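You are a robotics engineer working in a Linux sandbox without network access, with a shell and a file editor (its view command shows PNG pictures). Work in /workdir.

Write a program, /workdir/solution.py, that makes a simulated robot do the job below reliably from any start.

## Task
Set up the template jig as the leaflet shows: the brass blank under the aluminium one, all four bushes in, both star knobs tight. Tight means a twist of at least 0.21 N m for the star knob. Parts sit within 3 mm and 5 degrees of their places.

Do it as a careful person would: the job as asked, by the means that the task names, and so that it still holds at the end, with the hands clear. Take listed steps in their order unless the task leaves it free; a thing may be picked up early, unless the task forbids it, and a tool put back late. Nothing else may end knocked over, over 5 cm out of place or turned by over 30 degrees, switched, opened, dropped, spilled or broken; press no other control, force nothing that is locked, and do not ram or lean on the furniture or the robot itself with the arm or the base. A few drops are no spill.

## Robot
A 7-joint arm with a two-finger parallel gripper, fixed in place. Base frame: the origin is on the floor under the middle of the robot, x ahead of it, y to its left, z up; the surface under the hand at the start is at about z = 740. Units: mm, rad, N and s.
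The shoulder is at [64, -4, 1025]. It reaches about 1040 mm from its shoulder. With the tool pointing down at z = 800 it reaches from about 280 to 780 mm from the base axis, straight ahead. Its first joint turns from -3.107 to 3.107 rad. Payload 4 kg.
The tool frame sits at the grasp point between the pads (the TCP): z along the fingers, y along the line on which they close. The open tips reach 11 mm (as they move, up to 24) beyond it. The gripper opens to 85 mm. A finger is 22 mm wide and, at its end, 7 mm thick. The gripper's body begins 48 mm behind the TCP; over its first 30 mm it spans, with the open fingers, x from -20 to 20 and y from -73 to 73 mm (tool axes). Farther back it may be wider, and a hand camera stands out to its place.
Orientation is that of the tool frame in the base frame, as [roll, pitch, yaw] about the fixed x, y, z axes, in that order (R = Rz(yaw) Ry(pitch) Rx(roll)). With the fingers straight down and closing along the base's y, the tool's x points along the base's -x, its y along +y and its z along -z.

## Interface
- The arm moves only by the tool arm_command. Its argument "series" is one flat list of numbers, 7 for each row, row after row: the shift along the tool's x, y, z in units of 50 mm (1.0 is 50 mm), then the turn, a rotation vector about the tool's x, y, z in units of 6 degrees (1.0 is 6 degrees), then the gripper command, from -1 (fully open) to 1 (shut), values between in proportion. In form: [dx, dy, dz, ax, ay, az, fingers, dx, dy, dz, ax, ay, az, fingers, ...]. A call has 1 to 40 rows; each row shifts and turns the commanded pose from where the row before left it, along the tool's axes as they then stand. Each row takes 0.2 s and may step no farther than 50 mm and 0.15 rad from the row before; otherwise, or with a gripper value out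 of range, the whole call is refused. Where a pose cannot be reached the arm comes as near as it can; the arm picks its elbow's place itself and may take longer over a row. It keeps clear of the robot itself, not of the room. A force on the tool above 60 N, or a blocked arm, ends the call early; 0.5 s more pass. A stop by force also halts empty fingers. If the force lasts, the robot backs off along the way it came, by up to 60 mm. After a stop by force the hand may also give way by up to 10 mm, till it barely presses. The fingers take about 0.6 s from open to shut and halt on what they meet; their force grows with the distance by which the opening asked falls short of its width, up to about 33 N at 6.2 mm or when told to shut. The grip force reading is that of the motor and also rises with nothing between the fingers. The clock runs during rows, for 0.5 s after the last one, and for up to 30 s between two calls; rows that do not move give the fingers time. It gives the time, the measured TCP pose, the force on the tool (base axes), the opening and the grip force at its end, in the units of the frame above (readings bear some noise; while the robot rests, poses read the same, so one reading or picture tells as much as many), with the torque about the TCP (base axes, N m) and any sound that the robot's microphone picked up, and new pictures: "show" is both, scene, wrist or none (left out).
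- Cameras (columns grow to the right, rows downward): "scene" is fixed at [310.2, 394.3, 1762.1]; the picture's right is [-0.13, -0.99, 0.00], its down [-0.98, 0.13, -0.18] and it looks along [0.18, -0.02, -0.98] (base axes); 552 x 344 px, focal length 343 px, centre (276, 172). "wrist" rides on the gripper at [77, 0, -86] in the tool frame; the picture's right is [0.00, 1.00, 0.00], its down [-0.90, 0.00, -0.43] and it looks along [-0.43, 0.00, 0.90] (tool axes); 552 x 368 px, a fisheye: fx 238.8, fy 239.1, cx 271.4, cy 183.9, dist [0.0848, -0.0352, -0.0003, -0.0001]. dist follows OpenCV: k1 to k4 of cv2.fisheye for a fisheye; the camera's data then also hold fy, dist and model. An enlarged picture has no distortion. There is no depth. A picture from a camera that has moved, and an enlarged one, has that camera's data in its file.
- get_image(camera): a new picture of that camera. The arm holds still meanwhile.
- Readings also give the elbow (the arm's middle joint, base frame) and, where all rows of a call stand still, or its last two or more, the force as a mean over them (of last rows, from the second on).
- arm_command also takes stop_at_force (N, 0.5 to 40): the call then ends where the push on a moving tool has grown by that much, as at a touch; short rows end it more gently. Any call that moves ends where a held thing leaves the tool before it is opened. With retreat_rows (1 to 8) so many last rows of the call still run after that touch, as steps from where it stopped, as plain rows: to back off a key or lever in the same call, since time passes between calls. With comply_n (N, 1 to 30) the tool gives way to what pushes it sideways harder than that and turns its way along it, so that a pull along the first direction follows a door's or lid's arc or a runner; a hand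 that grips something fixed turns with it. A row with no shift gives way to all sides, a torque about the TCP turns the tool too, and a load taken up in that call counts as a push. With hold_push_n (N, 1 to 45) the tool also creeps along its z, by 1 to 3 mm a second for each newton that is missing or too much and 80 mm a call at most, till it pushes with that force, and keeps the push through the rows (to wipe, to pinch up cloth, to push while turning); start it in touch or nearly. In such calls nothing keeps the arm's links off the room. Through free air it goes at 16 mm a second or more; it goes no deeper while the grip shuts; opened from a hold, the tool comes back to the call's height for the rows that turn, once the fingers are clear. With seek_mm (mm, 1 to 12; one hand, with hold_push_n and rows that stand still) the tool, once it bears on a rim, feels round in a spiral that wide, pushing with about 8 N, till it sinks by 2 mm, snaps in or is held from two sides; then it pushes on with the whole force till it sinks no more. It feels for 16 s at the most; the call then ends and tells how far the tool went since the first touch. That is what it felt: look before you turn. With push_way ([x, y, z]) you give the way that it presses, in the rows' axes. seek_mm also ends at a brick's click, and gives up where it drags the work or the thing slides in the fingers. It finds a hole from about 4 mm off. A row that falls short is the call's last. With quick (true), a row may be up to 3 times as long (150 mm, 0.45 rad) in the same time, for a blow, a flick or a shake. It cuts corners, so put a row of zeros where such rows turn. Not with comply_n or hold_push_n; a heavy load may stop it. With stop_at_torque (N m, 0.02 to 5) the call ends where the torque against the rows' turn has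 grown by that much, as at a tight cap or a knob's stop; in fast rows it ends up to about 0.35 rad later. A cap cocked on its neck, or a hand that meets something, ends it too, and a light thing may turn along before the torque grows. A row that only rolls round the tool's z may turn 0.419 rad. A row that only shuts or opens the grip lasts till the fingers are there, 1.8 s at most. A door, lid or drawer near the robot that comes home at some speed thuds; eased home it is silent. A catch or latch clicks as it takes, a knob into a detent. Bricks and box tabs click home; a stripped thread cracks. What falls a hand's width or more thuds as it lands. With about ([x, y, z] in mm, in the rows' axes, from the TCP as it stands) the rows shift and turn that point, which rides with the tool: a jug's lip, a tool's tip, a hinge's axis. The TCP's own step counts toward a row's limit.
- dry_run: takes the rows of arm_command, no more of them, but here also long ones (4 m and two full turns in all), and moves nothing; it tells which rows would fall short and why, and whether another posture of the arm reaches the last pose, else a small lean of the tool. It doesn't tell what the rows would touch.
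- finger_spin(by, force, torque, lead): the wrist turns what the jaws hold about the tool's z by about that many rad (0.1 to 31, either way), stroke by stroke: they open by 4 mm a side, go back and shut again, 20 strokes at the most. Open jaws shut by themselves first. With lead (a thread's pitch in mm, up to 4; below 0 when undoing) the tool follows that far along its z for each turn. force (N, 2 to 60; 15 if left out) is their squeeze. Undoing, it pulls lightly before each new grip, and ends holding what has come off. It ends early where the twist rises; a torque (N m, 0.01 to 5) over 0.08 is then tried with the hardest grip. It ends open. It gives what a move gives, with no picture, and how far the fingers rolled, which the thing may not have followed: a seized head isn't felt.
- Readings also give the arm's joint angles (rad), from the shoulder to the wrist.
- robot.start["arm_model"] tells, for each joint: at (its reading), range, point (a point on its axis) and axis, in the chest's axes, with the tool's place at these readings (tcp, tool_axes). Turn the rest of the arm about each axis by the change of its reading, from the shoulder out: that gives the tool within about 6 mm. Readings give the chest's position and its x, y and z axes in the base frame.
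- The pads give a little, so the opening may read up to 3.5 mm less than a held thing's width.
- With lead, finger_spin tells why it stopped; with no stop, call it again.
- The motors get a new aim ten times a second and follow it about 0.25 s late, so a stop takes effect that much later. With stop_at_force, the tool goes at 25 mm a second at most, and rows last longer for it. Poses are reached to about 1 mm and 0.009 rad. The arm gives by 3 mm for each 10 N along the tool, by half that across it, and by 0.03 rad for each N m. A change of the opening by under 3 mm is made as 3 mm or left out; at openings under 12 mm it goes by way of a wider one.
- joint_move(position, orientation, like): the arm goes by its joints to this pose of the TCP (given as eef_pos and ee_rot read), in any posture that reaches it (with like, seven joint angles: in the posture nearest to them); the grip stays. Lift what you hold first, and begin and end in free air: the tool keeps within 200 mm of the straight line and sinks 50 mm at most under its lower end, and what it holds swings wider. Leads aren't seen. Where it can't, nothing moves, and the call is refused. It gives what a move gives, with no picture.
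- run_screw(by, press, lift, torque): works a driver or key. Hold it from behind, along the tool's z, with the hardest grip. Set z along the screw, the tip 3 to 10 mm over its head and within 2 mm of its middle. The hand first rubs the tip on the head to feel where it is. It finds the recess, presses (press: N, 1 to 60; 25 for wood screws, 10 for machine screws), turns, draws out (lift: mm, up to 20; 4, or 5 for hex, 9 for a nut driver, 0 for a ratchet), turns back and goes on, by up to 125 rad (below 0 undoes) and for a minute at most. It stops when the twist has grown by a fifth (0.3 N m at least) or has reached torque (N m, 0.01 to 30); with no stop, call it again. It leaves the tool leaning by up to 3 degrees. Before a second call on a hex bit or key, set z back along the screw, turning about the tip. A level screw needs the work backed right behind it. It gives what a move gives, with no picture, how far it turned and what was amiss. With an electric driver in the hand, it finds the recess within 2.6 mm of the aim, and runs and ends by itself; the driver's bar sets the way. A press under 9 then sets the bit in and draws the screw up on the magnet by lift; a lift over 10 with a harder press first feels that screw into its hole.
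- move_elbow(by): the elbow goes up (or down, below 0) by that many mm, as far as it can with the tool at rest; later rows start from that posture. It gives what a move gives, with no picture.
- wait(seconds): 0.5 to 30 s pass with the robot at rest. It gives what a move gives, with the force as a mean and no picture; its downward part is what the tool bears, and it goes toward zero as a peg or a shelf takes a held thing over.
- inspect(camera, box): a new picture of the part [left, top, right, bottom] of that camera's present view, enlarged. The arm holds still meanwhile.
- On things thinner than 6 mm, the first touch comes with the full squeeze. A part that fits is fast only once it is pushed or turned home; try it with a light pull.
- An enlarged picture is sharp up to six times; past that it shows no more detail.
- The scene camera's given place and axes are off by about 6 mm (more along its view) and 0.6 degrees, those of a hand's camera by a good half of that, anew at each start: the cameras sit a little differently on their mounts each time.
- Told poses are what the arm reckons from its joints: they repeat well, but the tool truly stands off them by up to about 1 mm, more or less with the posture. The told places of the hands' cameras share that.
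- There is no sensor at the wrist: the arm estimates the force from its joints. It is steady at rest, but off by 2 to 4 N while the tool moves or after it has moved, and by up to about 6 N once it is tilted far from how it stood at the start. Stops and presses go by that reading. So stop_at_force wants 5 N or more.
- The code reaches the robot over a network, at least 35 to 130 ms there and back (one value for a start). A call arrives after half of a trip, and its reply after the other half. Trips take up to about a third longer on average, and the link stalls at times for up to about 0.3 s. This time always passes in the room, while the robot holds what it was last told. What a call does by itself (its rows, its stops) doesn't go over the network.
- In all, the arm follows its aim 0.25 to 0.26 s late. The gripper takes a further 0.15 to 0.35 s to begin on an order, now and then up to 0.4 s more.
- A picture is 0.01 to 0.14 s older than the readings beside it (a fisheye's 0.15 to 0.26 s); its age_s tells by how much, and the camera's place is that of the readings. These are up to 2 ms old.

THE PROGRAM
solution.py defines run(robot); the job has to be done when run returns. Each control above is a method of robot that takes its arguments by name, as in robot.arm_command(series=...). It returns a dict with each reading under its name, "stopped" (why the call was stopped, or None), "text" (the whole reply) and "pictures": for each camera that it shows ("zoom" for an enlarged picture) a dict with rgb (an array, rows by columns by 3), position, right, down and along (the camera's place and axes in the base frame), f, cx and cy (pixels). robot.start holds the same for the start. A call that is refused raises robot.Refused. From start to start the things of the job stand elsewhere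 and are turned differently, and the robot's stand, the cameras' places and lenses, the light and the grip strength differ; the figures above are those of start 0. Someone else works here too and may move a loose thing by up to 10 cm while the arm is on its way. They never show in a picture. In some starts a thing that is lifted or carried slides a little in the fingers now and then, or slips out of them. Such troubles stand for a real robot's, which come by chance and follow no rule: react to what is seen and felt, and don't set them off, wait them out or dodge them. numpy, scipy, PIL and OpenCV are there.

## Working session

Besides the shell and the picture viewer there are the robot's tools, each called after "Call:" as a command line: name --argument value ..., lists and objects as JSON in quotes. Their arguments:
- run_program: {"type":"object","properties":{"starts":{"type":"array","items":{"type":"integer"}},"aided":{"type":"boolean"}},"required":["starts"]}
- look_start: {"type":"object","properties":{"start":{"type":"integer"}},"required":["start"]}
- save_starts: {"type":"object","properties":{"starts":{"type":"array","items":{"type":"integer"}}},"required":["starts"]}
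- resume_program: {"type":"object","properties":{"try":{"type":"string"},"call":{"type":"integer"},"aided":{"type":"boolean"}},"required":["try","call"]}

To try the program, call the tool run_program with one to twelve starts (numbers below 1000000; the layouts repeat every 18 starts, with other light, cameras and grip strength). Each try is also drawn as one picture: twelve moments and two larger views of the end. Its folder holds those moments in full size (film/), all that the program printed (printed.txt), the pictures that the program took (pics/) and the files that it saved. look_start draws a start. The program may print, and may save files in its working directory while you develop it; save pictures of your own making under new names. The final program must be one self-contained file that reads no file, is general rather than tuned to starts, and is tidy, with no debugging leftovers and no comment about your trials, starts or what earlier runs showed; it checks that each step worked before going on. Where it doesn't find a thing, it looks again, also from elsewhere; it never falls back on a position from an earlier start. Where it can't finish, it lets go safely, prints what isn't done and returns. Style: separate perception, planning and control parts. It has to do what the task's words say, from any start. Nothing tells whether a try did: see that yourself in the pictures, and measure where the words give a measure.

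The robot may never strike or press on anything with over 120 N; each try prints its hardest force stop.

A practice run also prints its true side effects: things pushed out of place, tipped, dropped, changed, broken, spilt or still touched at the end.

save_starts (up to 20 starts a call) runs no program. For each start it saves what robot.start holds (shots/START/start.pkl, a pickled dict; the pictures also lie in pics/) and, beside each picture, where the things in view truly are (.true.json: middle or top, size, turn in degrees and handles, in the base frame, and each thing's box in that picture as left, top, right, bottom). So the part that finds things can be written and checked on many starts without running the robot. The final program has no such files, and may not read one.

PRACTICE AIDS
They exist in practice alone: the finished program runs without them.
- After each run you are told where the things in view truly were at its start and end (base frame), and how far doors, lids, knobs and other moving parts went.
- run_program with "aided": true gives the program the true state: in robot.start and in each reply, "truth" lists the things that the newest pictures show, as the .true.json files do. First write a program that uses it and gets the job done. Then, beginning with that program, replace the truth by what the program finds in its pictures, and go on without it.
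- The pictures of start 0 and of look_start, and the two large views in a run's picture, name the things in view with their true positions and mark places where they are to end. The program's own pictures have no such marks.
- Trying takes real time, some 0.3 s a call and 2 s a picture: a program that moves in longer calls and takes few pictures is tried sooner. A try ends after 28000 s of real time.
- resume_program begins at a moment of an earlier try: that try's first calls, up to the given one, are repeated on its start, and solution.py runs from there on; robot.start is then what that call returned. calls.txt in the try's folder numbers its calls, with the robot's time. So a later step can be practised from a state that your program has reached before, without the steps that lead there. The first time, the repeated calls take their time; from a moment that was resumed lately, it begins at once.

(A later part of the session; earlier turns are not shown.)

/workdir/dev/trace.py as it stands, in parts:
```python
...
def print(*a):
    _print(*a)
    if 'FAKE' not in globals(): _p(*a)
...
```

Call:
run_program --starts '[100,101,102,103,104,105,106,107,108,109,110,111]'

```text
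start 100: the program ran to its end; ended at 402 s after 224 calls; force stops 0; side effects: none; picture: runs/035_start100/film.png
truly, at the start (base frame, mm): locating pin middle [541.0, 478.0, 766.0], turned -90.0 degrees; brown backing board middle [658.0, 190.0, 755.0], turned -90.0 degrees; brass blank middle [486.0, 5.0, 753.0], turned -90.0 degrees; long aluminium blank middle [658.0, 5.0, 753.0], turned -90.0 degrees; red drill template middle [576.0, 5.0, 756.0], turned -91.0 degrees; large drill bush middle [619.0, 463.0, 749.0], turned 102.0 degrees; small drill bush middle [362.0, 417.0, 749.0], turned 139.0 degrees; small drill bush middle [407.0, 358.0, 749.0], turned -4.0 degrees; large drill bush middle [354.0, 474.0, 749.0], turned -30.0 degrees; blue heel spacer middle [434.0, 244.0, 750.0], turned -118.0 degrees; strap clamp middle [592.0, 337.0, 745.0], turned 102.0 degrees; blue heel spacer middle [312.0, 420.0, 750.0], turned -175.0 degrees; strap clamp middle [486.0, 595.0, 745.0], turned 157.0 degrees; star knob middle [604.0, 611.0, 754.0], turned -111.0 degrees; star knob middle [647.0, 399.0, 754.0], turned 96.0 degrees
truly, at the end (base frame, mm): locating pin middle [501.0, 313.0, 767.0], turned -90.0 degrees; locating pin middle [501.0, 207.0, 767.0], turned -90.0 degrees; brown backing board middle [501.0, 260.0, 759.0], turned -90.0 degrees; brass blank middle [501.0, 260.0, 763.0], turned -90.0 degrees; long aluminium blank middle [502.0, 260.0, 766.0], turned -90.0 degrees; red drill template middle [501.0, 260.0, 772.0], turned -90.0 degrees; large drill bush middle [501.0, 226.0, 777.0], turned 103.0 degrees; small drill bush middle [501.0, 271.0, 777.0], turned 137.0 degrees; small drill bush middle [501.0,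 249.0, 777.0], turned -1.0 degrees; large drill bush middle [501.0, 294.0, 777.0], turned -30.0 degrees; blue heel spacer middle [501.0, 135.0, 766.0], turned -43.0 degrees; strap clamp middle [501.0, 160.0, 781.0], turned -90.0 degrees; blue heel spacer middle [501.0, 387.0, 766.0], turned -175.0 degrees; strap clamp middle [486.0, 595.0, 745.0], turned 157.0 degrees; star knob middle [604.0, 611.0, 754.0], turned -111.0 degrees; star knob middle [647.0, 399.0, 754.0], turned 96.0 degrees
Stopping: the strap clamp lies where the hand cannot get at it.
Not done: strap clamp not in place; star knob not in place; star knob not in place; star knob not tight; star knob not tight
calls 225 real 500 cpu 42

start 101: the program ran to its end; ended at 78 s after 36 calls; force stops 0; side effects: none; picture: runs/035_start101/film.png
truly, at the start (base frame, mm): locating pin middle [541.0, 472.0, 766.0], turned -90.0 degrees; locating pin middle [541.0, 428.0, 766.0], turned -90.0 degrees; brown backing board middle [658.0, 140.0, 755.0], turned -90.0 degrees; brass blank middle [486.0, -45.0, 753.0], turned -90.0 degrees; long aluminium blank middle [658.0, -45.0, 753.0], turned -90.0 degrees; red drill template middle [572.0, -45.0, 756.0], turned -90.0 degrees; large drill bush middle [587.0, 306.0, 749.0], turned 59.0 degrees; small drill bush middle [307.0, 350.0, 749.0], turned 41.0 degrees; small drill bush middle [448.0, 410.0, 749.0], turned -132.0 degrees; large drill bush middle [615.0, 371.0, 749.0], turned -159.0 degrees; blue heel spacer middle [353.0, 544.0, 750.0], turned -157.0 degrees; strap clamp middle [599.0, 96.0, 745.0], turned -79.0 degrees; blue heel spacer middle [493.0, 413.0, 750.0], turned -114.0 degrees; strap clamp middle [705.0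, 484.0, 745.0], turned -110.0 degrees; star knob middle [606.0, 494.0, 754.0], turned -22.0 degrees; star knob middle [413.0, 305.0, 754.0], turned -47.0 degrees
truly, at the end (base frame, mm): locating pin middle [541.0, 472.0, 766.0], turned -90.0 degrees; locating pin middle [541.0, 428.0, 766.0], turned -90.0 degrees; brown backing board middle [658.0, 140.0, 755.0], turned -90.0 degrees; brass blank middle [486.0, -45.0, 753.0], turned -90.0 degrees; long aluminium blank middle [658.0, -45.0, 753.0], turned -90.0 degrees; red drill template middle [572.0, -45.0, 756.0], turned -90.0 degrees; large drill bush middle [587.0, 306.0, 749.0], turned 59.0 degrees; small drill bush middle [448.0, 410.0, 749.0], turned -132.0 degrees; large drill bush middle [615.0, 371.0, 749.0], turned -159.0 degrees; blue heel spacer middle [353.0, 544.0, 750.0], turned -157.0 degrees; strap clamp middle [599.0, 96.0, 745.0], turned -79.0 degrees; blue heel spacer middle [493.0, 413.0, 750.0], turned -114.0 degrees; strap clamp middle [705.0, 484.0, 745.0], turned -110.0 degrees; star knob middle [606.0, 494.0, 754.0], turned -22.0 degrees; star knob middle [413.0, 305.0, 754.0], turned -47.0 degrees; template jig leaflet middle [851.0, 197.0, 873.0], turned -94.0 degrees
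Stopping: a move fell short (None).
Not done: locating pin not in place; locating pin not in place; backing board not in place; brass blank not in place; aluminium blank not in place; drill template not in place; small bush not in place; small bush not in place; large bush not in place; large bush not in place; heel spacer not in place; heel spacer not in place; strap clamp not in place; strap clamp not in place; star knob not in place; star knob not in place; star knob not tight; star knob not tight
calls 37 real 108 cpu 17

start 102: the program ran to its end; ended at 936 s after 322 calls; force stops 0; side effects: none; picture: runs/035_start102/film.png
truly, at the start (base frame, mm): locating pin middle [541.0, 522.0, 766.0], turned -90.0 degrees; brown backing board middle [658.0, 190.0, 755.0], turned -90.0 degrees; brass blank middle [486.0, 5.0, 753.0], turned -90.0 degrees; long aluminium blank middle [658.0, 5.0, 753.0], turned -90.0 degrees; red drill template middle [572.0, 5.0, 756.0], turned -90.0 degrees; large drill bush middle [703.0, 481.0, 749.0], turned 149.0 degrees; small drill bush middle [580.0, 394.0, 749.0], turned -66.0 degrees; small drill bush middle [415.0, 193.0, 749.0], turned 113.0 degrees; large drill bush middle [408.0, 393.0, 749.0], turned 77.0 degrees; blue heel spacer middle [369.0, 213.0, 750.0], turned 143.0 degrees; strap clamp middle [678.0, 399.0, 745.0], turned -41.0 degrees; blue heel spacer middle [598.0, 457.0, 750.0], turned -95.0 degrees; strap clamp middle [648.0, 559.0, 745.0], turned 164.0 degrees; star knob middle [679.0, 331.0, 754.0], turned 18.0 degrees; star knob middle [358.0, 369.0, 754.0], turned 48.0 degrees
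truly, at the end (base frame, mm): locating pin middle [501.0, 313.0, 767.0], turned -91.0 degrees; locating pin middle [501.0, 207.0, 767.0], turned -89.0 degrees; brown backing board middle [501.0, 260.0, 759.0], turned -90.0 degrees; brass blank middle [501.0, 260.0, 763.0], turned -90.0 degrees; long aluminium blank middle [501.0, 260.0, 766.0], turned -90.0 degrees; red drill template middle [501.0, 259.0, 772.0], turned -90.0 degrees; large drill bush middle [500.0, 294.0, 777.0], turned 180.0 degrees; small drill bush middle [500.0, 271.0, 777.0], turned -67.0 degrees; small drill bush middle [501.0, 248.0, 777.0], turned 112.0 degrees; large drill bush middle [501.0, 225.0, 777.0], turned 77.0 degrees; strap clamp middle [500.0, 161.0, 781.0], turned -90.0 degrees; blue heel spacer middle [501.0, 386.0, 766.0], turned -50.0 degrees; strap clamp middle [501.0, 360.0, 781.0], turned 90.0 degrees; star knob middle [501.0, 360.0, 801.0], turned -16.0 degrees; star knob middle [501.0, 160.0, 801.0], turned -20.0 degrees; template jig leaflet middle [856.0, 302.0, 873.0], turned -94.0 degrees
The jig is set up and both knobs are tight.
calls 323 real 925 cpu 52

start 103: the program ran to its end; ended at 441 s after 228 calls; force stops 0; side effects: none; picture: runs/035_start103/film.png
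truly, at the start (base frame, mm): locating pin middle [541.0, 472.0, 766.0], turned -90.0 degrees; locating pin middle [541.0, 428.0, 766.0], turned -90.0 degrees; brown backing board middle [664.0, 139.0, 755.0], turned -89.0 degrees; brass blank middle [486.0, -45.0, 753.0], turned -90.0 degrees; long aluminium blank middle [658.0, -45.0, 753.0], turned -90.0 degrees; red drill template middle [572.0, -45.0, 756.0], turned -90.0 degrees; large drill bush middle [367.0, 130.0, 749.0], turned -176.0 degrees; small drill bush middle [360.0, 438.0, 749.0], turned -29.0 degrees; small drill bush middle [310.0, 63.0, 749.0], turned 4.0 degrees; large drill bush middle [331.0, 338.0, 749.0], turned 18.0 degrees; blue heel spacer middle [659.0, 544.0, 750.0], turned -144.0 degrees; strap clamp middle [398.0, 294.0, 745.0], turned -116.0 degrees; blue heel spacer middle [409.0, 136.0, 750.0], turned -37.0 degrees; strap clamp middle [432.0, 408.0, 745.0], turned 68.0 degrees; star knob middle [653.0, 429.0, 754.0], turned -44.0 degrees; star knob middle [282.0, 522.0, 754.0], turned 37.0 degrees
truly, at the end (base frame, mm): locating pin middle [501.0, 263.0, 766.0], turned -90.0 degrees; locating pin middle [501.0, 157.0, 766.0], turned -92.0 degrees; brown backing board middle [501.0, 210.0, 759.0], turned -90.0 degrees; brass blank middle [487.0, -45.0, 753.0], turned -90.0 degrees; long aluminium blank middle [658.0, -45.0, 753.0], turned -90.0 degrees; red drill template middle [572.0, -45.0, 756.0], turned -90.0 degrees; large drill bush middle [367.0, 130.0, 749.0], turned -176.0 degrees; small drill bush middle [360.0, 438.0, 749.0], turned -29.0 degrees; small drill bush middle [310.0, 63.0, 749.0], turned 4.0 degrees; large drill bush middle [331.0, 338.0, 749.0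], turned 18.0 degrees; blue heel spacer middle [659.0, 544.0, 750.0], turned -144.0 degrees; strap clamp middle [398.0, 294.0, 745.0], turned -116.0 degrees; blue heel spacer middle [409.0, 136.0, 750.0], turned -37.0 degrees; strap clamp middle [432.0, 408.0, 745.0], turned 68.0 degrees; star knob middle [653.0, 429.0, 754.0], turned -44.0 degrees; star knob middle [282.0, 522.0, 754.0], turned 37.0 degrees
Trying again: the brass blank slipped out of the fingers.
Trying again: a move fell short (None).
Trying again: a move fell short (None).
Trying again: a move fell short (None).
Trying again: a move fell short (None).
Trying again: a move fell short (None).
Trying again: a move fell short (None).
Trying again: a move fell short (None).
Trying again: a move fell short (None).
Trying again: a move fell short (None).
Trying again: a move fell short (None).
Trying again: a move fell short (None).
Trying again: a move fell short (None).
Trying again: a move fell short (None).
Stopping: the brass blank would not go into its place.
Not done: brass blank not in place; aluminium blank not in place; drill template not in place; small bush not in place; small bush not in place; large bush not in place; large bush not in place; heel spacer not in place; heel spacer not in place; strap clamp not in place; strap clamp not in place; star knob not in place; star knob not in place; star knob not tight; star knob not tight
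calls 229 real 420 cpu 27

start 104: the program ran to its end; ended at 867 s after 298 calls; force stops 0; side effects: none; picture: runs/035_start104/film.png
truly, at the start (base frame, mm): locating pin middle [522.0, -541.0, 766.0], turned 180.0 degrees; locating pin middle [478.0, -541.0, 766.0], turned 180.0 degrees; brown backing board middle [190.0, -658.0, 755.0], turned 180.0 degrees; brass blank middle [5.0, -486.0, 753.0], turned 180.0 degrees; long aluminium blank middle [5.0, -658.0, 753.0], turned 180.0 degrees; red drill template middle [5.0, -572.0, 756.0], turned 180.0 degrees; large drill bush middle [234.0, -368.0, 749.0], turned 17.0 degrees; small drill bush middle [195.0, -592.0, 749.0], turned -94.0 degrees; small drill bush middle [231.0, -555.0, 749.0], turned 109.0 degrees; large drill bush middle [242.0, -414.0, 749.0], turned -121.0 degrees; blue heel spacer middle [144.0, -412.0, 750.0], turned -60.0 degrees; strap clamp middle [331.0, -622.0, 745.0], turned 57.0 degrees; blue heel spacer middle [374.0, -327.0, 750.0], turned 93.0 degrees; strap clamp middle [435.0, -692.0, 745.0], turned -127.0 degrees; star knob middle [581.0, -703.0, 754.0], turned 91.0 degrees; star knob middle [509.0, -364.0, 754.0], turned -50.0 degrees
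truly, at the end (base frame, mm): locating pin middle [313.0, -501.0, 766.0], turned 179.0 degrees; locating pin middle [207.0, -501.0, 766.0], turned 179.0 degrees; brown backing board middle [260.0, -501.0, 759.0], turned 180.0 degrees; brass blank middle [261.0, -501.0, 763.0], turned 180.0 degrees; long aluminium blank middle [261.0, -501.0, 766.0], turned 180.0 degrees; red drill template middle [260.0, -501.0, 772.0], turned 180.0 degrees; large drill bush middle [226.0, -501.0, 777.0], turned 17.0 degrees; small drill bush middle [270.0, -501.0, 777.0], turned -94.0 degrees; small drill bush middle [249.0, -501.0, 777.0], turned 108.0 degrees; large drill bush middle [294.0, -501.0, 777.0], turned -113.0 degrees; strap clamp middle [160.0, -501.0, 781.0], turned -180.0 degrees; blue heel spacer middle [386.0, -501.0, 766.0], turned 95.0 degrees; strap clamp middle [360.0, -501.0, 781.0], turned 1.0 degrees; star knob middle [360.0, -501.0, 801.0], turned 70.0 degrees; star knob middle [160.0, -501.0, 801.0], turned -101.0 degrees; template jig leaflet middle [210.0, -861.0, 873.0], turned 179.0 degrees
The jig is set up and both knobs are tight.
calls 299 real 869 cpu 49

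start 105: the program ran to its end; ended at 1001 s after 333 calls; force stops 0; side effects: none; picture: runs/035_start105/film.png
truly, at the start (base frame, mm): locating pin middle [522.0, -541.0, 766.0], turned 180.0 degrees; locating pin middle [478.0, -541.0, 766.0], turned 180.0 degrees; brown backing board middle [190.0, -658.0, 755.0], turned 180.0 degrees; brass blank middle [5.0, -486.0, 753.0], turned 180.0 degrees; long aluminium blank middle [5.0, -661.0, 753.0], turned -178.0 degrees; red drill template middle [5.0, -572.0, 756.0], turned 180.0 degrees; large drill bush middle [532.0, -398.0, 749.0], turned -58.0 degrees; small drill bush middle [180.0, -586.0, 749.0], turned -101.0 degrees; small drill bush middle [157.0, -446.0, 749.0], turned 107.0 degrees; large drill bush middle [287.0, -401.0, 749.0], turned 58.0 degrees; blue heel spacer middle [321.0, -609.0, 750.0], turned -34.0 degrees; strap clamp middle [408.0, -673.0, 745.0], turned -128.0 degrees; blue heel spacer middle [231.0, -398.0, 750.0], turned -120.0 degrees; strap clamp middle [330.0, -366.0, 745.0], turned 94.0 degrees; star knob middle [572.0, -486.0, 754.0], turned -144.0 degrees; star knob middle [556.0, -646.0, 754.0], turned -143.0 degrees
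truly, at the end (base frame, mm): locating pin middle [313.0, -501.0, 767.0], turned 175.0 degrees; locating pin middle [207.0, -501.0, 767.0], turned 180.0 degrees; brown backing board middle [259.0, -501.0, 759.0], turned -180.0 degrees; brass blank middle [259.0, -501.0, 763.0], turned 180.0 degrees; long aluminium blank middle [260.0, -501.0, 766.0], turned -180.0 degrees; red drill template middle [260.0, -501.0, 772.0], turned -180.0 degrees; large drill bush middle [294.0, -502.0, 777.0], turned -28.0 degrees; small drill bush middle [271.0, -502.0, 777.0], turned -102.0 degrees; small drill bush middle [249.0, -502.0, 777.0], turned 106.0 degrees; large drill bush middle [226.0, -502.0, 777.0], turned 49.0 degrees; blue heel spacer middle [387.0, -501.0, 766.0], turned -34.0 degrees; strap clamp middle [359.0, -502.0, 781.0], turned 0.0 degrees; strap clamp middle [160.0, -502.0, 781.0], turned 180.0 degrees; star knob middle [160.0, -501.0, 801.0], turned -160.0 degrees; star knob middle [360.0, -501.0, 801.0], turned -161.0 degrees; template jig leaflet middle [312.0, -857.0, 873.0], turned 179.0 degrees
Trying again: the brass blank slipped out of the fingers.
Trying again: the drill template slipped out of the fingers.
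The jig is set up and both knobs are tight.
calls 334 real 1047 cpu 111

start 106: the program ran to its end; ended at 884 s after 299 calls; force stops 0; side effects: none; picture: runs/035_start106/film.png
truly, at the start (base frame, mm): locating pin middle [541.0, 522.0, 766.0], turned -90.0 degrees; locating pin middle [541.0, 478.0, 766.0], turned -90.0 degrees; brown backing board middle [658.0, 190.0, 755.0], turned -90.0 degrees; brass blank middle [486.0, 5.0, 753.0], turned -90.0 degrees; long aluminium blank middle [658.0, 5.0, 753.0], turned -90.0 degrees; red drill template middle [572.0, 5.0, 756.0], turned -90.0 degrees; large drill bush middle [343.0, 496.0, 749.0], turned 140.0 degrees; small drill bush middle [339.0, 407.0, 749.0], turned 116.0 degrees; small drill bush middle [372.0, 171.0, 749.0], turned 98.0 degrees; large drill bush middle [643.0, 448.0, 749.0], turned 4.0 degrees; blue heel spacer middle [409.0, 313.0, 750.0], turned 155.0 degrees; strap clamp middle [714.0, 518.0, 745.0], turned -172.0 degrees; blue heel spacer middle [424.0, 255.0, 750.0], turned -146.0 degrees; strap clamp middle [546.0, 589.0, 745.0], turned -150.0 degrees; star knob middle [437.0, 178.0, 754.0], turned -79.0 degrees; star knob middle [634.0, 347.0, 754.0], turned 72.0 degrees
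truly, at the end (base frame, mm): locating pin middle [501.0, 313.0, 767.0], turned -90.0 degrees; locating pin middle [502.0, 207.0, 767.0], turned -96.0 degrees; brown backing board middle [501.0, 260.0, 759.0], turned -90.0 degrees; brass blank middle [502.0, 260.0, 763.0], turned -90.0 degrees; long aluminium blank middle [502.0, 260.0, 766.0], turned -90.0 degrees; red drill template middle [501.0, 261.0, 772.0], turned -90.0 degrees; large drill bush middle [501.0, 295.0, 777.0], turned 138.0 degrees; small drill bush middle [501.0, 272.0, 777.0], turned 115.0 degrees; small drill bush middle [501.0, 250.0, 777.0], turned 101.0 degrees; large drill bush middle [501.0, 227.0, 777.0], turned 18.0 degrees; blue heel spacer middle [501.0, 386.0, 766.0], turned 159.0 degrees; strap clamp middle [502.0, 360.0, 781.0], turned 92.0 degrees; strap clamp middle [501.0, 160.0, 781.0], turned -90.0 degrees; star knob middle [501.0, 160.0, 801.0], turned -132.0 degrees; star knob middle [501.0, 360.0, 801.0], turned 33.0 degrees; template jig leaflet middle [840.0, 179.0, 873.0], turned -90.0 degrees
The jig is set up and both knobs are tight.
calls 300 real 949 cpu 45

start 107: the program ran to its end; ended at 901 s after 301 calls; force stops 0; side effects: none; picture: runs/035_start107/film.png
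truly, at the start (base frame, mm): locating pin middle [522.0, -541.0, 766.0], turned 180.0 degrees; locating pin middle [478.0, -541.0, 766.0], turned 180.0 degrees; brown backing board middle [190.0, -658.0, 755.0], turned 180.0 degrees; brass blank middle [5.0, -486.0, 753.0], turned 180.0 degrees; long aluminium blank middle [5.0, -658.0, 753.0], turned 180.0 degrees; red drill template middle [5.0, -572.0, 756.0], turned 180.0 degrees; large drill bush middle [142.0, -592.0, 749.0], turned 5.0 degrees; small drill bush middle [89.0, -718.0, 749.0], turned 113.0 degrees; small drill bush middle [544.0, -432.0, 749.0], turned 145.0 degrees; large drill bush middle [327.0, -712.0, 749.0], turned 171.0 degrees; blue heel spacer middle [312.0, -407.0, 750.0], turned 34.0 degrees; strap clamp middle [457.0, -693.0, 745.0], turned -26.0 degrees; blue heel spacer middle [501.0, -427.0, 750.0], turned -77.0 degrees; strap clamp middle [348.0, -635.0, 745.0], turned -61.0 degrees; star knob middle [220.0, -585.0, 754.0], turned -159.0 degrees; star knob middle [591.0, -683.0, 754.0], turned 32.0 degrees
truly, at the end (base frame, mm): locating pin middle [313.0, -502.0, 767.0], turned 179.0 degrees; locating pin middle [207.0, -501.0, 767.0], turned 180.0 degrees; brown backing board middle [260.0, -501.0, 759.0], turned 180.0 degrees; brass blank middle [261.0, -501.0, 763.0], turned 180.0 degrees; long aluminium blank middle [260.0, -501.0, 766.0], turned 180.0 degrees; red drill template middle [261.0, -502.0, 772.0], turned 179.0 degrees; large drill bush middle [227.0, -501.0, 777.0], turned 36.0 degrees; small drill bush middle [250.0, -502.0, 777.0], turned 115.0 degrees; small drill bush middle [272.0, -501.0, 777.0], turned -157.0 degrees; large drill bush middle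 [294.0, -502.0, 777.0], turned -133.0 degrees; strap clamp middle [360.0, -502.0, 781.0], turned 0.0 degrees; blue heel spacer middle [386.0, -501.0, 766.0], turned -77.0 degrees; strap clamp middle [160.0, -501.0, 781.0], turned 180.0 degrees; star knob middle [160.0, -501.0, 801.0], turned 139.0 degrees; star knob middle [360.0, -501.0, 801.0], turned 19.0 degrees; template jig leaflet middle [244.0, -861.0, 873.0], turned 177.0 degrees
The jig is set up and both knobs are tight.
calls 302 real 948 cpu 55

start 108: the program ran to its end; ended at 922 s after 316 calls; force stops 0; side effects: none; picture: runs/035_start108/film.png
truly, at the start (base frame, mm): locating pin middle [541.0, 522.0, 766.0], turned -90.0 degrees; brown backing board middle [658.0, 190.0, 755.0], turned -90.0 degrees; brass blank middle [486.0, 5.0, 753.0], turned -90.0 degrees; long aluminium blank middle [658.0, 5.0, 753.0], turned -90.0 degrees; red drill template middle [572.0, 5.0, 756.0], turned -90.0 degrees; large drill bush middle [587.0, 370.0, 749.0], turned 58.0 degrees; small drill bush middle [576.0, 164.0, 749.0], turned -75.0 degrees; small drill bush middle [381.0, 234.0, 749.0], turned -55.0 degrees; large drill bush middle [463.0, 453.0, 749.0], turned -131.0 degrees; blue heel spacer middle [513.0, 561.0, 750.0], turned -80.0 degrees; strap clamp middle [305.0, 448.0, 745.0], turned 88.0 degrees; blue heel spacer middle [418.0, 529.0, 750.0], turned 122.0 degrees; strap clamp middle [641.0, 273.0, 745.0], turned 98.0 degrees; star knob middle [646.0, 403.0, 754.0], turned -127.0 degrees; star knob middle [334.0, 301.0, 754.0], turned -38.0 degrees
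truly, at the end (base frame, mm): locating pin middle [501.0, 313.0, 767.0], turned -90.0 degrees; locating pin middle [501.0, 207.0, 766.0], turned -90.0 degrees; brown backing board middle [501.0, 260.0, 759.0], turned -90.0 degrees; brass blank middle [501.0, 261.0, 763.0], turned -90.0 degrees; long aluminium blank middle [501.0, 260.0, 766.0], turned -90.0 degrees; red drill template middle [501.0, 260.0, 772.0], turned -90.0 degrees; large drill bush middle [502.0, 226.0, 777.0], turned 59.0 degrees; small drill bush middle [501.0, 249.0, 777.0], turned -75.0 degrees; small drill bush middle [502.0, 271.0, 777.0], turned -54.0 degrees; large drill bush middle [502.0, 294.0, 777.0], turned -131.0 degrees; blue heel spacer middle [501.0, 387.0, 766.0], turned 13.0 degrees; strap clamp middle [501.0, 360.0, 781.0], turned 90.0 degrees; strap clamp middle [501.0, 160.0, 781.0], turned -90.0 degrees; star knob middle [501.0, 360.0, 801.0], turned 166.0 degrees; star knob middle [501.0, 160.0, 801.0], turned -70.0 degrees; template jig leaflet middle [860.0, 296.0, 873.0], turned -90.0 degrees
Trying again: the fingers did not close on the heel spacer.
Trying again: the heel spacer is not where it was seen.
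The jig is set up and both knobs are tight.
calls 317 real 920 cpu 41

start 109: the program ran to its end; ended at 899 s after 305 calls; force stops 0; side effects: none; picture: runs/035_start109/film.png
truly, at the start (base frame, mm): locating pin middle [522.0, -541.0, 766.0], turned 180.0 degrees; locating pin middle [478.0, -541.0, 766.0], turned 180.0 degrees; brown backing board middle [190.0, -658.0, 755.0], turned -180.0 degrees; brass blank middle [5.0, -486.0, 753.0], turned -180.0 degrees; long aluminium blank middle [5.0, -658.0, 753.0], turned -180.0 degrees; red drill template middle [5.0, -572.0, 756.0], turned -180.0 degrees; large drill bush middle [583.0, -511.0, 749.0], turned 15.0 degrees; small drill bush middle [155.0, -383.0, 749.0], turned 108.0 degrees; small drill bush middle [210.0, -380.0, 749.0], turned -7.0 degrees; large drill bush middle [502.0, -588.0, 749.0], turned 89.0 degrees; blue heel spacer middle [539.0, -447.0, 750.0], turned 172.0 degrees; strap clamp middle [465.0, -427.0, 745.0], turned -114.0 degrees; blue heel spacer middle [387.0, -397.0, 750.0], turned 39.0 degrees; strap clamp middle [274.0, -401.0, 745.0], turned 35.0 degrees; star knob middle [179.0, -594.0, 754.0], turned 70.0 degrees; star knob middle [302.0, -670.0, 754.0], turned 81.0 degrees
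truly, at the end (base frame, mm): locating pin middle [312.0, -501.0, 767.0], turned -180.0 degrees; locating pin middle [206.0, -501.0, 767.0], turned -179.0 degrees; brown backing board middle [260.0, -501.0, 759.0], turned 180.0 degrees; brass blank middle [260.0, -501.0, 763.0], turned -180.0 degrees; long aluminium blank middle [260.0, -501.0, 766.0], turned -180.0 degrees; red drill template middle [259.0, -502.0, 772.0], turned 180.0 degrees; large drill bush middle [293.0, -502.0, 777.0], turned 0.0 degrees; small drill bush middle [270.0, -502.0, 777.0], turned 107.0 degrees; small drill bush middle [248.0, -501.0, 777.0], turned -6.0 degrees; large drill bush middle [225.0, -502.0, 777.0], turned -1.0 degrees; blue heel spacer middle [386.0, -501.0, 766.0], turned -141.0 degrees; strap clamp middle [360.0, -502.0, 781.0], turned 0.0 degrees; blue heel spacer middle [135.0, -501.0, 766.0], turned 40.0 degrees; strap clamp middle [160.0, -501.0, 781.0], turned -180.0 degrees; star knob middle [160.0, -501.0, 801.0], turned 18.0 degrees; star knob middle [360.0, -501.0, 801.0], turned 17.0 degrees
Trying again: the drill template slipped out of the fingers.
The jig is set up and both knobs are tight.
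calls 306 real 889 cpu 59

start 110: the program ran to its end; ended at 861 s after 294 calls; force stops 0; side effects: none; picture: runs/035_start110/film.png
truly, at the start (base frame, mm): locating pin middle [522.0, -491.0, 766.0], turned 180.0 degrees; locating pin middle [478.0, -491.0, 766.0], turned 180.0 degrees; brown backing board middle [190.0, -608.0, 755.0], turned 180.0 degrees; brass blank middle [5.0, -436.0, 753.0], turned 180.0 degrees; long aluminium blank middle [5.0, -608.0, 753.0], turned 180.0 degrees; red drill template middle [5.0, -522.0, 756.0], turned 180.0 degrees; large drill bush middle [383.0, -361.0, 749.0], turned -144.0 degrees; small drill bush middle [548.0, -650.0, 749.0], turned -147.0 degrees; small drill bush middle [318.0, -631.0, 749.0], turned -99.0 degrees; large drill bush middle [591.0, -500.0, 749.0], turned 167.0 degrees; blue heel spacer middle [578.0, -583.0, 750.0], turned 73.0 degrees; strap clamp middle [393.0, -649.0, 745.0], turned -19.0 degrees; blue heel spacer middle [586.0, -355.0, 750.0], turned 159.0 degrees; strap clamp middle [494.0, -579.0, 745.0], turned 27.0 degrees; star knob middle [263.0, -313.0, 754.0], turned 43.0 degrees; star knob middle [390.0, -253.0, 754.0], turned 48.0 degrees
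truly, at the end (base frame, mm): locating pin middle [313.0, -451.0, 767.0], turned 179.0 degrees; locating pin middle [207.0, -452.0, 767.0], turned 180.0 degrees; brown backing board middle [260.0, -451.0, 759.0], turned -180.0 degrees; brass blank middle [261.0, -451.0, 763.0], turned 180.0 degrees; long aluminium blank middle [260.0, -451.0, 766.0], turned -180.0 degrees; red drill template middle [260.0, -452.0, 772.0], turned -180.0 degrees; large drill bush middle [226.0, -452.0, 777.0], turned -144.0 degrees; small drill bush middle [271.0, -452.0, 777.0], turned -117.0 degrees; small drill bush middle [249.0, -452.0, 777.0], turned -99.0 degrees; large drill bush middle [294.0, -452.0, 777.0], turned 152.0 degrees; blue heel spacer middle [386.0, -452.0, 766.0], turned 118.0 degrees; strap clamp middle [160.0, -452.0, 781.0], turned 180.0 degrees; strap clamp middle [360.0, -452.0, 781.0], turned 1.0 degrees; star knob middle [160.0, -451.0, 801.0], turned 19.0 degrees; star knob middle [360.0, -451.0, 801.0], turned 13.0 degrees; template jig leaflet middle [292.0, -818.0, 873.0], turned 178.0 degrees
The jig is set up and both knobs are tight.
calls 295 real 843 cpu 43

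start 111: the program ran to its end; ended at 845 s after 294 calls; force stops 0; side effects: none; picture: runs/035_start111/film.png
truly, at the start (base frame, mm): locating pin middle [572.0, -491.0, 766.0], turned 180.0 degrees; locating pin middle [528.0, -491.0, 766.0], turned 180.0 degrees; brown backing board middle [240.0, -608.0, 755.0], turned 180.0 degrees; brass blank middle [55.0, -439.0, 753.0], turned 179.0 degrees; long aluminium blank middle [55.0, -608.0, 753.0], turned 180.0 degrees; red drill template middle [55.0, -522.0, 756.0], turned 180.0 degrees; large drill bush middle [450.0, -645.0, 749.0], turned 89.0 degrees; small drill bush middle [275.0, -366.0, 749.0], turned -122.0 degrees; small drill bush middle [211.0, -319.0, 749.0], turned 25.0 degrees; large drill bush middle [455.0, -558.0, 749.0], turned 4.0 degrees; blue heel spacer middle [639.0, -501.0, 750.0], turned 22.0 degrees; strap clamp middle [373.0, -609.0, 745.0], turned 168.0 degrees; blue heel spacer middle [528.0, -529.0, 750.0], turned -3.0 degrees; strap clamp middle [385.0, -344.0, 745.0], turned 166.0 degrees; star knob middle [333.0, -506.0, 754.0], turned 75.0 degrees; star knob middle [589.0, -277.0, 754.0], turned 40.0 degrees
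truly, at the end (base frame, mm): locating pin middle [363.0, -451.0, 767.0], turned 180.0 degrees; locating pin middle [257.0, -451.0, 767.0], turned 180.0 degrees; brown backing board middle [310.0, -451.0, 759.0], turned 180.0 degrees; brass blank middle [311.0, -451.0, 763.0], turned 180.0 degrees; long aluminium blank middle [311.0, -451.0, 766.0], turned 180.0 degrees; red drill template middle [310.0, -452.0, 772.0], turned -180.0 degrees; large drill bush middle [344.0, -452.0, 777.0], turned 135.0 degrees; small drill bush middle [299.0, -452.0, 777.0], turned -123.0 degrees; small drill bush middle [321.0, -452.0, 777.0], turned 42.0 degrees; large drill bush middle [276.0, -452.0, 777.0], turned 5.0 degrees; blue heel spacer middle [435.0, -452.0, 766.0], turned 8.0 degrees; strap clamp middle [410.0, -452.0, 781.0], turned 0.0 degrees; strap clamp middle [210.0, -451.0, 781.0], turned 180.0 degrees; star knob middle [210.0, -451.0, 801.0], turned 20.0 degrees; star knob middle [410.0, -451.0, 801.0], turned 17.0 degrees; template jig leaflet middle [263.0, -798.0, 873.0], turned 174.0 degrees
The jig is set up and both knobs are tight.
calls 295 real 893 cpu 35
```

```bash
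cd /workdir && cat dev/calls.py; python3 dev/calls.py 035_start101 24 36 | cut -c1-230; echo; python3 dev/calls.py 035_start103 84 108 | cut -c1-230; grep -n "" runs/035_start103/trace.txt | sed -n '14,24p' | cut -c1-200
```

```text
import pickle,sys,numpy as np
L=pickle.load(open(f'/workdir/runs/{sys.argv[1]}/log.pkl','rb'))
for i in range(int(sys.argv[2]),min(int(sys.argv[3])+1,len(L))):
    n,k,o=L[i]
    if 'eef_pos' not in o: print(i,n,o.get('refused','')); continue
    print(i,n[:5],len(k.get('series',[]))//7,{a:b for a,b in k.items() if a in('stop_at_force','seek_mm')} or '',o['t'],o['eef_pos'],o['ee_rot'],'F',o['force'],'op',o['opening'],'q',np.round(o['joint angles'],2).tolist() if len(sys.argv)>4 else '',(o['stopped'] or '')[:70])
    if len(sys.argv)>5: print([l for l in o['text'].split('\n') if l.split(':')[0] not in ('t','eef_pos','ee_rot','force','ft_torque','opening','grasp_force','joint angles','elbow','chest position','chest axes','mean force') and not l.startswith('joints allow')])
24 arm_c 10  56.8 [333.5, -74.8, 982.1] [-3.142, -0.15, 0.696] F [-0.8, 1.5, 1.1] op 85.2 q  
25 inspect 
26 arm_c 10  62.6 [577.9, -27.2, 982.0] [-3.142, -0.147, -0.054] F [0.2, 1.4, -0.1] op 85.2 q  
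27 inspect 
28 arm_c 9  68.0 [583.6, 186.2, 981.7] [3.138, -0.149, 0.335] F [0.4, -0.3, -0.1] op 85.2 q  
29 inspect 
30 arm_c 9  72.9 [588.8, 289.4, 981.8] [-3.14, -0.148, 0.485] F [0.8, 1.0, -0.5] op 85.2 q  
31 arm_c 6  73.7 [590.2, 289.7, 982.1] [-3.135, -0.156, 0.483] F [-0.9, 0.3, 1.0] op 85.2 q  
32 arm_c 6  74.5 [590.1, 289.6, 981.8] [-3.135, -0.156, 0.483] F [-0.8, 0.3, 1.1] op 85.2 q  
33 arm_c 6  75.3 [590.8, 290.5, 981.8] [-3.135, -0.156, 0.483] F [-1.6, 0.1, 0.1] op 85.2 q  
34 arm_c 6  76.1 [591.2, 291.0, 981.9] [-3.135, -0.156, 0.483] F [-0.6, -1.2, -0.3] op 85.2 q  
35 arm_c 1  76.9 [591.3, 290.9, 982.1] [-3.135, -0.156, 0.483] F [-0.4, -1.1, -0.2] op 85.2 q  
36 arm_c 2 {'stop_at_force': 26.0} 77.9 [591.1, 290.9, 983.4] [-3.135, -0.156, 0.483] F [-0.8, -0.7, -0.3] op 85.2 q  

84 arm_c 14  173.5 [488.7, -47.3, 924.3] [-3.141, 0.248, 2.25] F [0.1, 0.6, 0.3] op 84.7 q  
85 inspect 
86 arm_c 34  180.6 [484.5, -42.2, 924.0] [-3.117, 0.236, -1.204] F [0.5, 1.7, 1.6] op 84.7 q  
87 arm_c 3  181.4 [483.8, -42.4, 923.8] [-3.115, 0.239, -1.203] F [0.4, 2.0, 1.2] op 84.7 q  
88 arm_c 3  182.1 [482.7, -42.9, 923.9] [-3.115, 0.239, -1.211] F [0.7, 1.3, 1.1] op 84.7 q  
89 arm_c 3  182.9 [481.3, -43.5, 922.6] [-3.114, 0.239, -1.22] F [1.3, 2.1, 1.2] op 84.7 q  
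90 arm_c 3  183.6 [481.4, -43.5, 922.6] [-3.115, 0.239, -1.22] F [1.4, 2.1, 1.3] op 84.7 q  
91 arm_c 18  187.8 [421.8, 175.5, 919.3] [3.126, -0.172, 0.501] F [1.2, 0.0, -0.5] op 84.7 q  
92 arm_c 3  189.0 [437.2, 179.3, 921.2] [-3.14, -0.152, 0.45] F [0.4, 0.2, 0.3] op 84.7 q  
93 inspect 
94 arm_c 13  192.3 [489.4, 18.7, 920.0] [3.138, 0.246, 1.232] F [-0.5, 1.1, -0.5] op 84.7 q  
95 inspect 
96 arm_c 14  195.8 [493.2, 20.0, 920.4] [-3.14, 0.251, 2.418] F [0.9, 0.8, -0.5] op 84.7 q  
97 inspect 
98 arm_c 34  202.9 [488.4, 24.6, 919.3] [-3.121, 0.241, -1.042] F [1.1, 1.2, 0.8] op 84.7 q  
99 arm_c 3  203.6 [487.6, 24.5, 919.5] [-3.119, 0.241, -1.051] F [1.3, 1.7, 1.1] op 84.7 q  
100 arm_c 3  204.3 [486.7, 23.0, 919.6] [-3.119, 0.241, -1.051] F [1.0, 1.9, 1.5] op 84.7 q  
101 arm_c 3  205.1 [486.0, 22.5, 919.8] [-3.119, 0.241, -1.059] F [0.9, 2.3, 1.1] op 84.7 q  
102 arm_c 3  205.8 [486.0, 22.6, 919.8] [-3.119, 0.241, -1.059] F [0.8, 2.5, 1.1] op 84.7 q  
103 arm_c 17  209.8 [424.6, 174.4, 919.7] [3.129, -0.18, 0.504] F [1.6, 0.2, 1.1] op 84.7 q  
104 arm_c 3  211.0 [437.9, 180.2, 921.7] [3.138, -0.148, 0.447] F [0.0, 1.0, 0.3] op 84.7 q  
105 inspect 
106 arm_c 13  214.3 [488.3, 19.3, 920.9] [-3.14, 0.251, 1.234] F [0.4, 1.5, -0.7] op 84.7 q  
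107 inspect 
108 arm_c 14  217.8 [492.3, 20.0, 920.3] [-3.138, 0.25, 2.41] F [1.5, 1.1, 0.3] op 84.7 q  
14:#71   down [ 0.42 -0.03  4.19] of 39.0 F [0.4, 2.4, 2.0] row 11:
15:#75   back 0.69 off [ 0.13 -0.41  0.53] [-0.   0.  -0.4]
16:#77 PICK brass blank at [486.23 -44.98 753.01] tilt 0.2 cost 0.8 lean 0.2/0.0 play 6.0 short 4.3  sight 0.90
17:#81   lower lift stopped in row 6: the held thing left th [0.3, 1.0, -0.1]
18:#81 Trying again: the brass blank slipped out of the fingers.
19:#90 Trying again: a move fell short (None).
20:#93   overlook [501. 210. 749.] True
21:#102 Trying again: a move fell short (None).
22:#105   overlook [501. 210. 749.] True
23:#114 Trying again: a move fell short (None).
24:#117   overlook [501. 210. 749.] True
```

```bash
cd /workdir && cat dev/rp.py dev/st.py /tmp/d.py
```

```text
"""offline replay helpers"""
import sys,pickle,time,json,glob
SRC=''.join(open(f).read() for f in sorted(glob.glob('/workdir/src/[1-4]_*.py')))
open('/tmp/all.py','w').write(SRC); exec(compile(SRC,'/tmp/all.py','exec'))
np.set_printoptions(precision=2,suppress=True,linewidth=200)
class End(BaseException): pass
class Fake:
    class Refused(Exception): pass
    def __init__(s,d):
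        s.log=pickle.load(open(f'/workdir/runs/{d}/log.pkl','rb')); s.start=s.log[0][2]; s.i=0
    def __getattr__(s,name):
        def call(**kw):
            s.i+=1
            if s.i>=len(s.log): raise End('log ended')
            n,k,out=s.log[s.i]
            if n!=name: raise End(f'diverged at {s.i}: {name} vs {n}')
            if 'refused' in out: raise s.Refused(out['refused'])
            return out
        return call
NAMES={'locating pin':PIN,'brown backing board':BOARD,'brass blank':BRASS_BLANK,'long aluminium blank':ALUMINIUM_BLANK,'red drill template':TEMPLATE,'large drill bush':LARGE_BUSH,'small drill bush':SMALL_BUSH,'blue heel spacer':SPACER,'strap clamp':CLAMP,'star knob':KNOB}
def truth(n):
    T={}
    for f in glob.glob(f'/workdir/shots/{n%18}/pics/*.true.json'):
        for t in json.load(open(f))['things']:
            if t['name'] in NAMES: T[(t['name'],*t['centre'])]=Thing(NAMES[t['name']],pose((*t['centre'][:2],t['foot_top_z'][0]),(0,0,np.radians(t['yaw']))))
    return list(T.values())
def overlay(view,things,sc=1,others=()):
    im=cv2.resize(view.rgb[...,::-1],None,fx=sc,fy=sc)
    for t in things:
        tr=Trace(view,t,others)
        for u in tr.pixels(inv(view.camera)@t.pose): cv2.circle(im,tuple(np.clip(((u+.5)*sc-.5)*16,-1e6,1e6).astype(int)),10,(0,255,0),-1,cv2.LINE_AA,4)
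    return im
def tile(ims,n,out='/workdir/dev/a.png',size=None):
    if size: ims=[cv2.resize(i,(size,size*i.shape[0]//i.shape[1]),interpolation=cv2.INTER_AREA) for i in ims]
    H=max(i.shape[0] for i in ims);W=max(i.shape[1] for i in ims)
    ims=[np.pad(i,((0,H-i.shape[0]),(0,W-i.shape[1]),(0,0))) for i in ims]
    while len(ims)%n: ims.append(np.zeros_like(ims[0]))
    cv2.imwrite(out,np.vstack([np.hstack(ims[i*n:i*n+n]) for i in range(len(ims)//n)]))
VIEWS=[]
_v=Arm.view
def _view(s,p): VIEWS.append(_v(s,p)); return VIEWS[-1]
Arm.view=_view
def mapimg(job):
    g=job.ground; T=job.terrain(); im=np.zeros(g.walls.shape+(3,),np.uint8)
    im[g.table]=(150,100,60); im[g.walls]=(60,60,160); im[T.heights>0]=(255,255,255); return im[::-1].copy()
def crop(v,t,things,sz=400,m=1.4,others=()):
    c=v.project(t.middle[None])[0]; h=v.scale(t.middle)*max(t.shape.radius,t.shape.height/2)*m; sc=sz/2/h
    im=cv2.warpAffine(v.rgb[...,::-1],np.array([[sc,0,sz/2-c[0]*sc],[0,sc,sz/2-c[1]*sc]]),(sz,sz),flags=cv2.INTER_CUBIC)
    im=(255*(im/255.)**0.6).astype(np.uint8)
    for t,col in things:
        for u in Trace(v,t,others).pixels(inv(v.camera)@t.pose): cv2.circle(im,tuple(np.clip(((u-c)*sc+sz/2)*16,-1e6,1e6).astype(int)),14,col,-1,cv2.LINE_AA,4)
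    return im
SHAPES={s.name:s for s in (PIN,HOLDER,LARGE_BUSH,SMALL_BUSH,SPACER,CLAMP,KNOB,BOARD,BRASS_BLANK,ALUMINIUM_BLANK,TEMPLATE,BASE)}
SHAPES.update({s.name:s for s in (BATTENS,THUMB_NUT)})
def state(run):
    S=pickle.load(open(f'/workdir/dev/state/{run}.pkl','rb')); F=Fake(run); job=Job(F); un=lambda t:Thing(SHAPES[t[0]],t[1],t[2])
    job.base=un(S['base']); job.loose=[un(t) for t in S['loose']]; job.fixtures=[un(t) for t in S['fixtures']]; job.seated={SEATS[i]:un(t) for i,t in S['seated'].items()}
    job.bench=BenchMap(job.base.pose); job.bench.bare=S['bare']; job.ground=Ground.__new__(Ground); job.ground.__dict__.update(S['ground']); g2=Ground(job.bench,[]); job.ground.backdrop=g2.backdrop; job.ground.table|=Ground(job.bench,[job.base,*job.fixtures]).table; job.arm.mount=S['mount']; job.log=F.log
    return job
def view_at(job,i):
    k=i
    while 'eef_pos' not in job.log[k][2]: k-=1
    job.arm.reading=job.log[k][2]
    return job.arm.view(list(job.log[i][2]['pictures'].values())[0])
# replay a run with the source that made it, and pickle the job's state at the end (or at a call).  usage: run [call]
import sys,os
src=open('/workdir/dev/rp.py').read()
sol=f'/workdir/runs/{sys.argv[1]}/solution.py'
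src=src.replace("open('/tmp/all.py','w')",f"SRC=open('{sol}').read().split('# ---------------------------------------------------------------- dev wrapper')[0]; open('/tmp/all.py','w')")
exec(src)
_S=open(sol).read()
if '# fault injection' in _S: _p=lambda *a:None; exec(_S[_S.index('# fault injection'):])
FAKE=Fake(sys.argv[1]); job=Job(FAKE)
if len(sys.argv)>2: FAKE.log=FAKE.log[:int(sys.argv[2])+1]
try: job.assemble()
except (End,Unfinished,Setback) as e: print(e,FAKE.i)
pk=lambda t:(t.shape.name,t.pose,t.score)
S=dict(base=pk(job.base),loose=[pk(t) for t in job.loose],fixtures=[pk(t) for t in job.fixtures],seated={SEATS.index(s):pk(t) for s,t in job.seated.items()},
  bare=job.bench.bare,ground=dict(job.ground.__dict__),mount=job.arm.mount,i=FAKE.i)
pickle.dump(S,open(f'/workdir/dev/state/{sys.argv[1]}.pkl','wb'))
exec(open('/workdir/dev/rp.py').read())
def why(job,part,n=30):
    T=job.terrain(part); starts=part.pose@part.shape.symmetries; rows={}
    for g in grasps(part.shape):
        if g.play>3: continue
        picks=starts@g.tool; s=strain(picks); ok=np.isfinite(s)
        if not ok.any(): continue
        picks=picks[ok]; P=hand_points(g.width,g.play); rs=T.rises(picks,P)[0]; li=strain(raised(picks,60))
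        for p,a,b,c in zip(picks,s[ok],rs,li):
            k=(g.width,round(np.degrees(lean_of(p))/6)*6,round(np.degrees(np.arctan2(p[1,2],p[0,2]))/15)*15 if lean_of(p)>.05 else 0,round(np.degrees(heading_of(p))/30)*30)
            if (b,) < rows.get(k,(1e9,))[:1]:
                loc=carry(T.inward@p,P); c_=np.clip(np.rint(loc[:,:2]).astype(int)+640,0,1280); j=np.argmax(T.layers[0][c_[:,1],c_[:,0]]-loc[:,2])
                rows[k]=(round(float(b),1),round(float(a),1),round(float(c),1),round(g.cost,1),P[j].round().tolist(),loc[j].round().tolist())
    print(part.shape.name,carry(inv(job.base.pose),part.middle)); [print('  ',k,v) for k,v in sorted(rows.items(),key=lambda r:r[1])[:n]]
def show(job,part,seat):
    t0=time.time(); t=plan_transfer(job.terrain(part),part,job.base.pose@seat.pose,[],True)
    print(part.shape.name,t and f'cost {t.cost:.1f} w {t.grasp.width} play {t.grasp.play} lean {np.degrees(lean_of(t.pick)):.0f}/{np.degrees(lean_of(t.goal@t.grasp.tool)):.0f} final {t.final} short {t.short:.1f} -> tilt {np.degrees(Thing(part.shape,t.goal).tilt):.0f}',round(time.time()-t0,1))
    return t
```

```bash
cd /workdir && python3 dev/calls.py 035_start101 28 34 q t | cut -c1-330; echo; python3 dev/calls.py 035_start103 84 87 q t| cut -c1-420; python3 - <<'E'
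import pickle,numpy as np
np.set_printoptions(precision=3,suppress=True,linewidth=200)
L=pickle.load(open('/workdir/runs/035_start101/log.pkl','rb'))
for i in (30,31,32,33): print(i,np.array(L[i][1]['series']).reshape(-1,7)[:,:6]*[50,50,50,.1047,.1047,.1047] if i>30 else '')
print(L[30][2]['text'])
E
```

```text
28 arm_c 9  68.0 [583.6, 186.2, 981.7] [3.138, -0.149, 0.335] F [0.4, -0.3, -0.1] op 85.2 q [2.94, -0.67, 2.22, 1.39, 0.6, 1.2, -0.41] 
[]
29 inspect 
30 arm_c 9  72.9 [588.8, 289.4, 981.8] [-3.14, -0.148, 0.485] F [0.8, 1.0, -0.5] op 85.2 q [3.06, -1.04, 1.65, 1.2, 1.13, 1.57, -0.64] 
['out of reach, approached as far as the arm can: row 4 (row 4: joint 1 at its end (1 is at the shoulder); short by 23.0 mm and 0.035 rad)']
31 arm_c 6  73.7 [590.2, 289.7, 982.1] [-3.135, -0.156, 0.483] F [-0.9, 0.3, 1.0] op 85.2 q [3.06, -1.04, 1.65, 1.2, 1.13, 1.56, -0.64] 
['out of reach, approached as far as the arm can: row 1 (row 1: joint 1 at its end (1 is at the shoulder); short by 29.0 mm and 0.035 rad)']
32 arm_c 6  74.5 [590.1, 289.6, 981.8] [-3.135, -0.156, 0.483] F [-0.8, 0.3, 1.1] op 85.2 q [3.06, -1.04, 1.65, 1.2, 1.13, 1.56, -0.64] 
['out of reach, approached as far as the arm can: row 1 (row 1: joint 1 at its end (1 is at the shoulder); short by 29.0 mm and 0.035 rad)']
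33 arm_c 6  75.3 [590.8, 290.5, 981.8] [-3.135, -0.156, 0.483] F [-1.6, 0.1, 0.1] op 85.2 q [3.06, -1.04, 1.65, 1.2, 1.13, 1.57, -0.64] 
['out of reach, approached as far as the arm can: row 1 (row 1: joint 1 at its end (1 is at the shoulder); short by 29.0 mm and 0.035 rad)']
34 arm_c 6  76.1 [591.2, 291.0, 981.9] [-3.135, -0.156, 0.483] F [-0.6, -1.2, -0.3] op 85.2 q [3.06, -1.04, 1.65, 1.19, 1.13, 1.57, -0.64] 
['out of reach, approached as far as the arm can: row 1 (row 1: joint 1 at its end (1 is at the shoulder); short by 28.0 mm and 0.035 rad)']

84 arm_c 14  173.5 [488.7, -47.3, 924.3] [-3.141, 0.248, 2.25] F [0.1, 0.6, 0.3] op 84.7 q [0.8, 0.49, 1.08, 1.95, 2.75, -0.78, -0.45] 
[]
85 inspect 
86 arm_c 34  180.6 [484.5, -42.2, 924.0] [-3.117, 0.236, -1.204] F [0.5, 1.7, 1.6] op 84.7 q [0.5, 1.24, 1.87, 1.7, 1.94, -2.05, -3.06] 
['out of reach, approached as far as the arm can: row 32 (row 32: joint 6, 7 at its end (1 is at the shoulder); short by 1.0 mm and 0.087 rad)']
87 arm_c 3  181.4 [483.8, -42.4, 923.8] [-3.115, 0.239, -1.203] F [0.4, 2.0, 1.2] op 84.7 q [0.5, 1.24, 1.87, 1.7, 1.95, -2.05, -3.06] 
['out of reach, approached as far as the arm can: row 1 (row 1: joint 6, 7 at its end (1 is at the shoulder); short by 2.0 mm and 0.07 rad)']
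30 
31 [[ 14.965 -24.844   2.12    0.005  -0.     -0.04 ]
 [ 15.943 -24.218   2.24    0.005  -0.     -0.04 ]
 [ 16.895 -23.552   2.36    0.005   0.     -0.04 ]
 [ 17.819 -22.848   2.48    0.005   0.     -0.04 ]
 [  0.      0.      0.      0.      0.      0.   ]
 [  0.      0.      0.      0.      0.      0.   ]]
32 [[ 14.556 -24.96    2.319   0.004  -0.001  -0.04 ]
 [ 15.553 -24.344   2.396   0.004  -0.001  -0.04 ]
 [ 16.524 -23.687   2.472   0.004  -0.001  -0.04 ]
 [ 17.467 -22.992   2.549   0.004  -0.001  -0.04 ]
 [  0.      0.      0.      0.      0.      0.   ]
 [  0.      0.      0.      0.      0.      0.   ]]
33 [[ 14.601 -24.971   2.25    0.004  -0.001  -0.04 ]
 [ 15.598 -24.353   2.327   0.004  -0.001  -0.04 ]
 [ 16.569 -23.695   2.403   0.004  -0.001  -0.04 ]
 [ 17.513 -22.998   2.48    0.004  -0.001  -0.04 ]
 [  0.      0.      0.      0.      0.      0.   ]
 [  0.      0.      0.      0.      0.      0.   ]]
t: 72.9
eef_pos: [588.8, 289.4, 981.8]
ee_rot: [-3.14, -0.148, 0.485]
force: [0.8, 1.0, -0.5]
ft_torque: [-0.09, 0.1, -0.14]
opening: 85.2
grasp_force: 0.1
joint angles: [3.063, -1.038, 1.649, 1.197, 1.133, 1.573, -0.641]
elbow: [419.1, -15.8, 1244.0]
out of reach, approached as far as the arm can: row 4 (row 4: joint 1 at its end (1 is at the shoulder); short by 23.0 mm and 0.035 rad)
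joints allow a turn about the tool's z of: [2.269, -3.665]
chest position: [-0.0, -0.0, 1024.8]
chest axes: [[1.0, 0.0, 0.0], [0.0, 1.0, 0.0], [0.0, 0.0, 1.0]]
```

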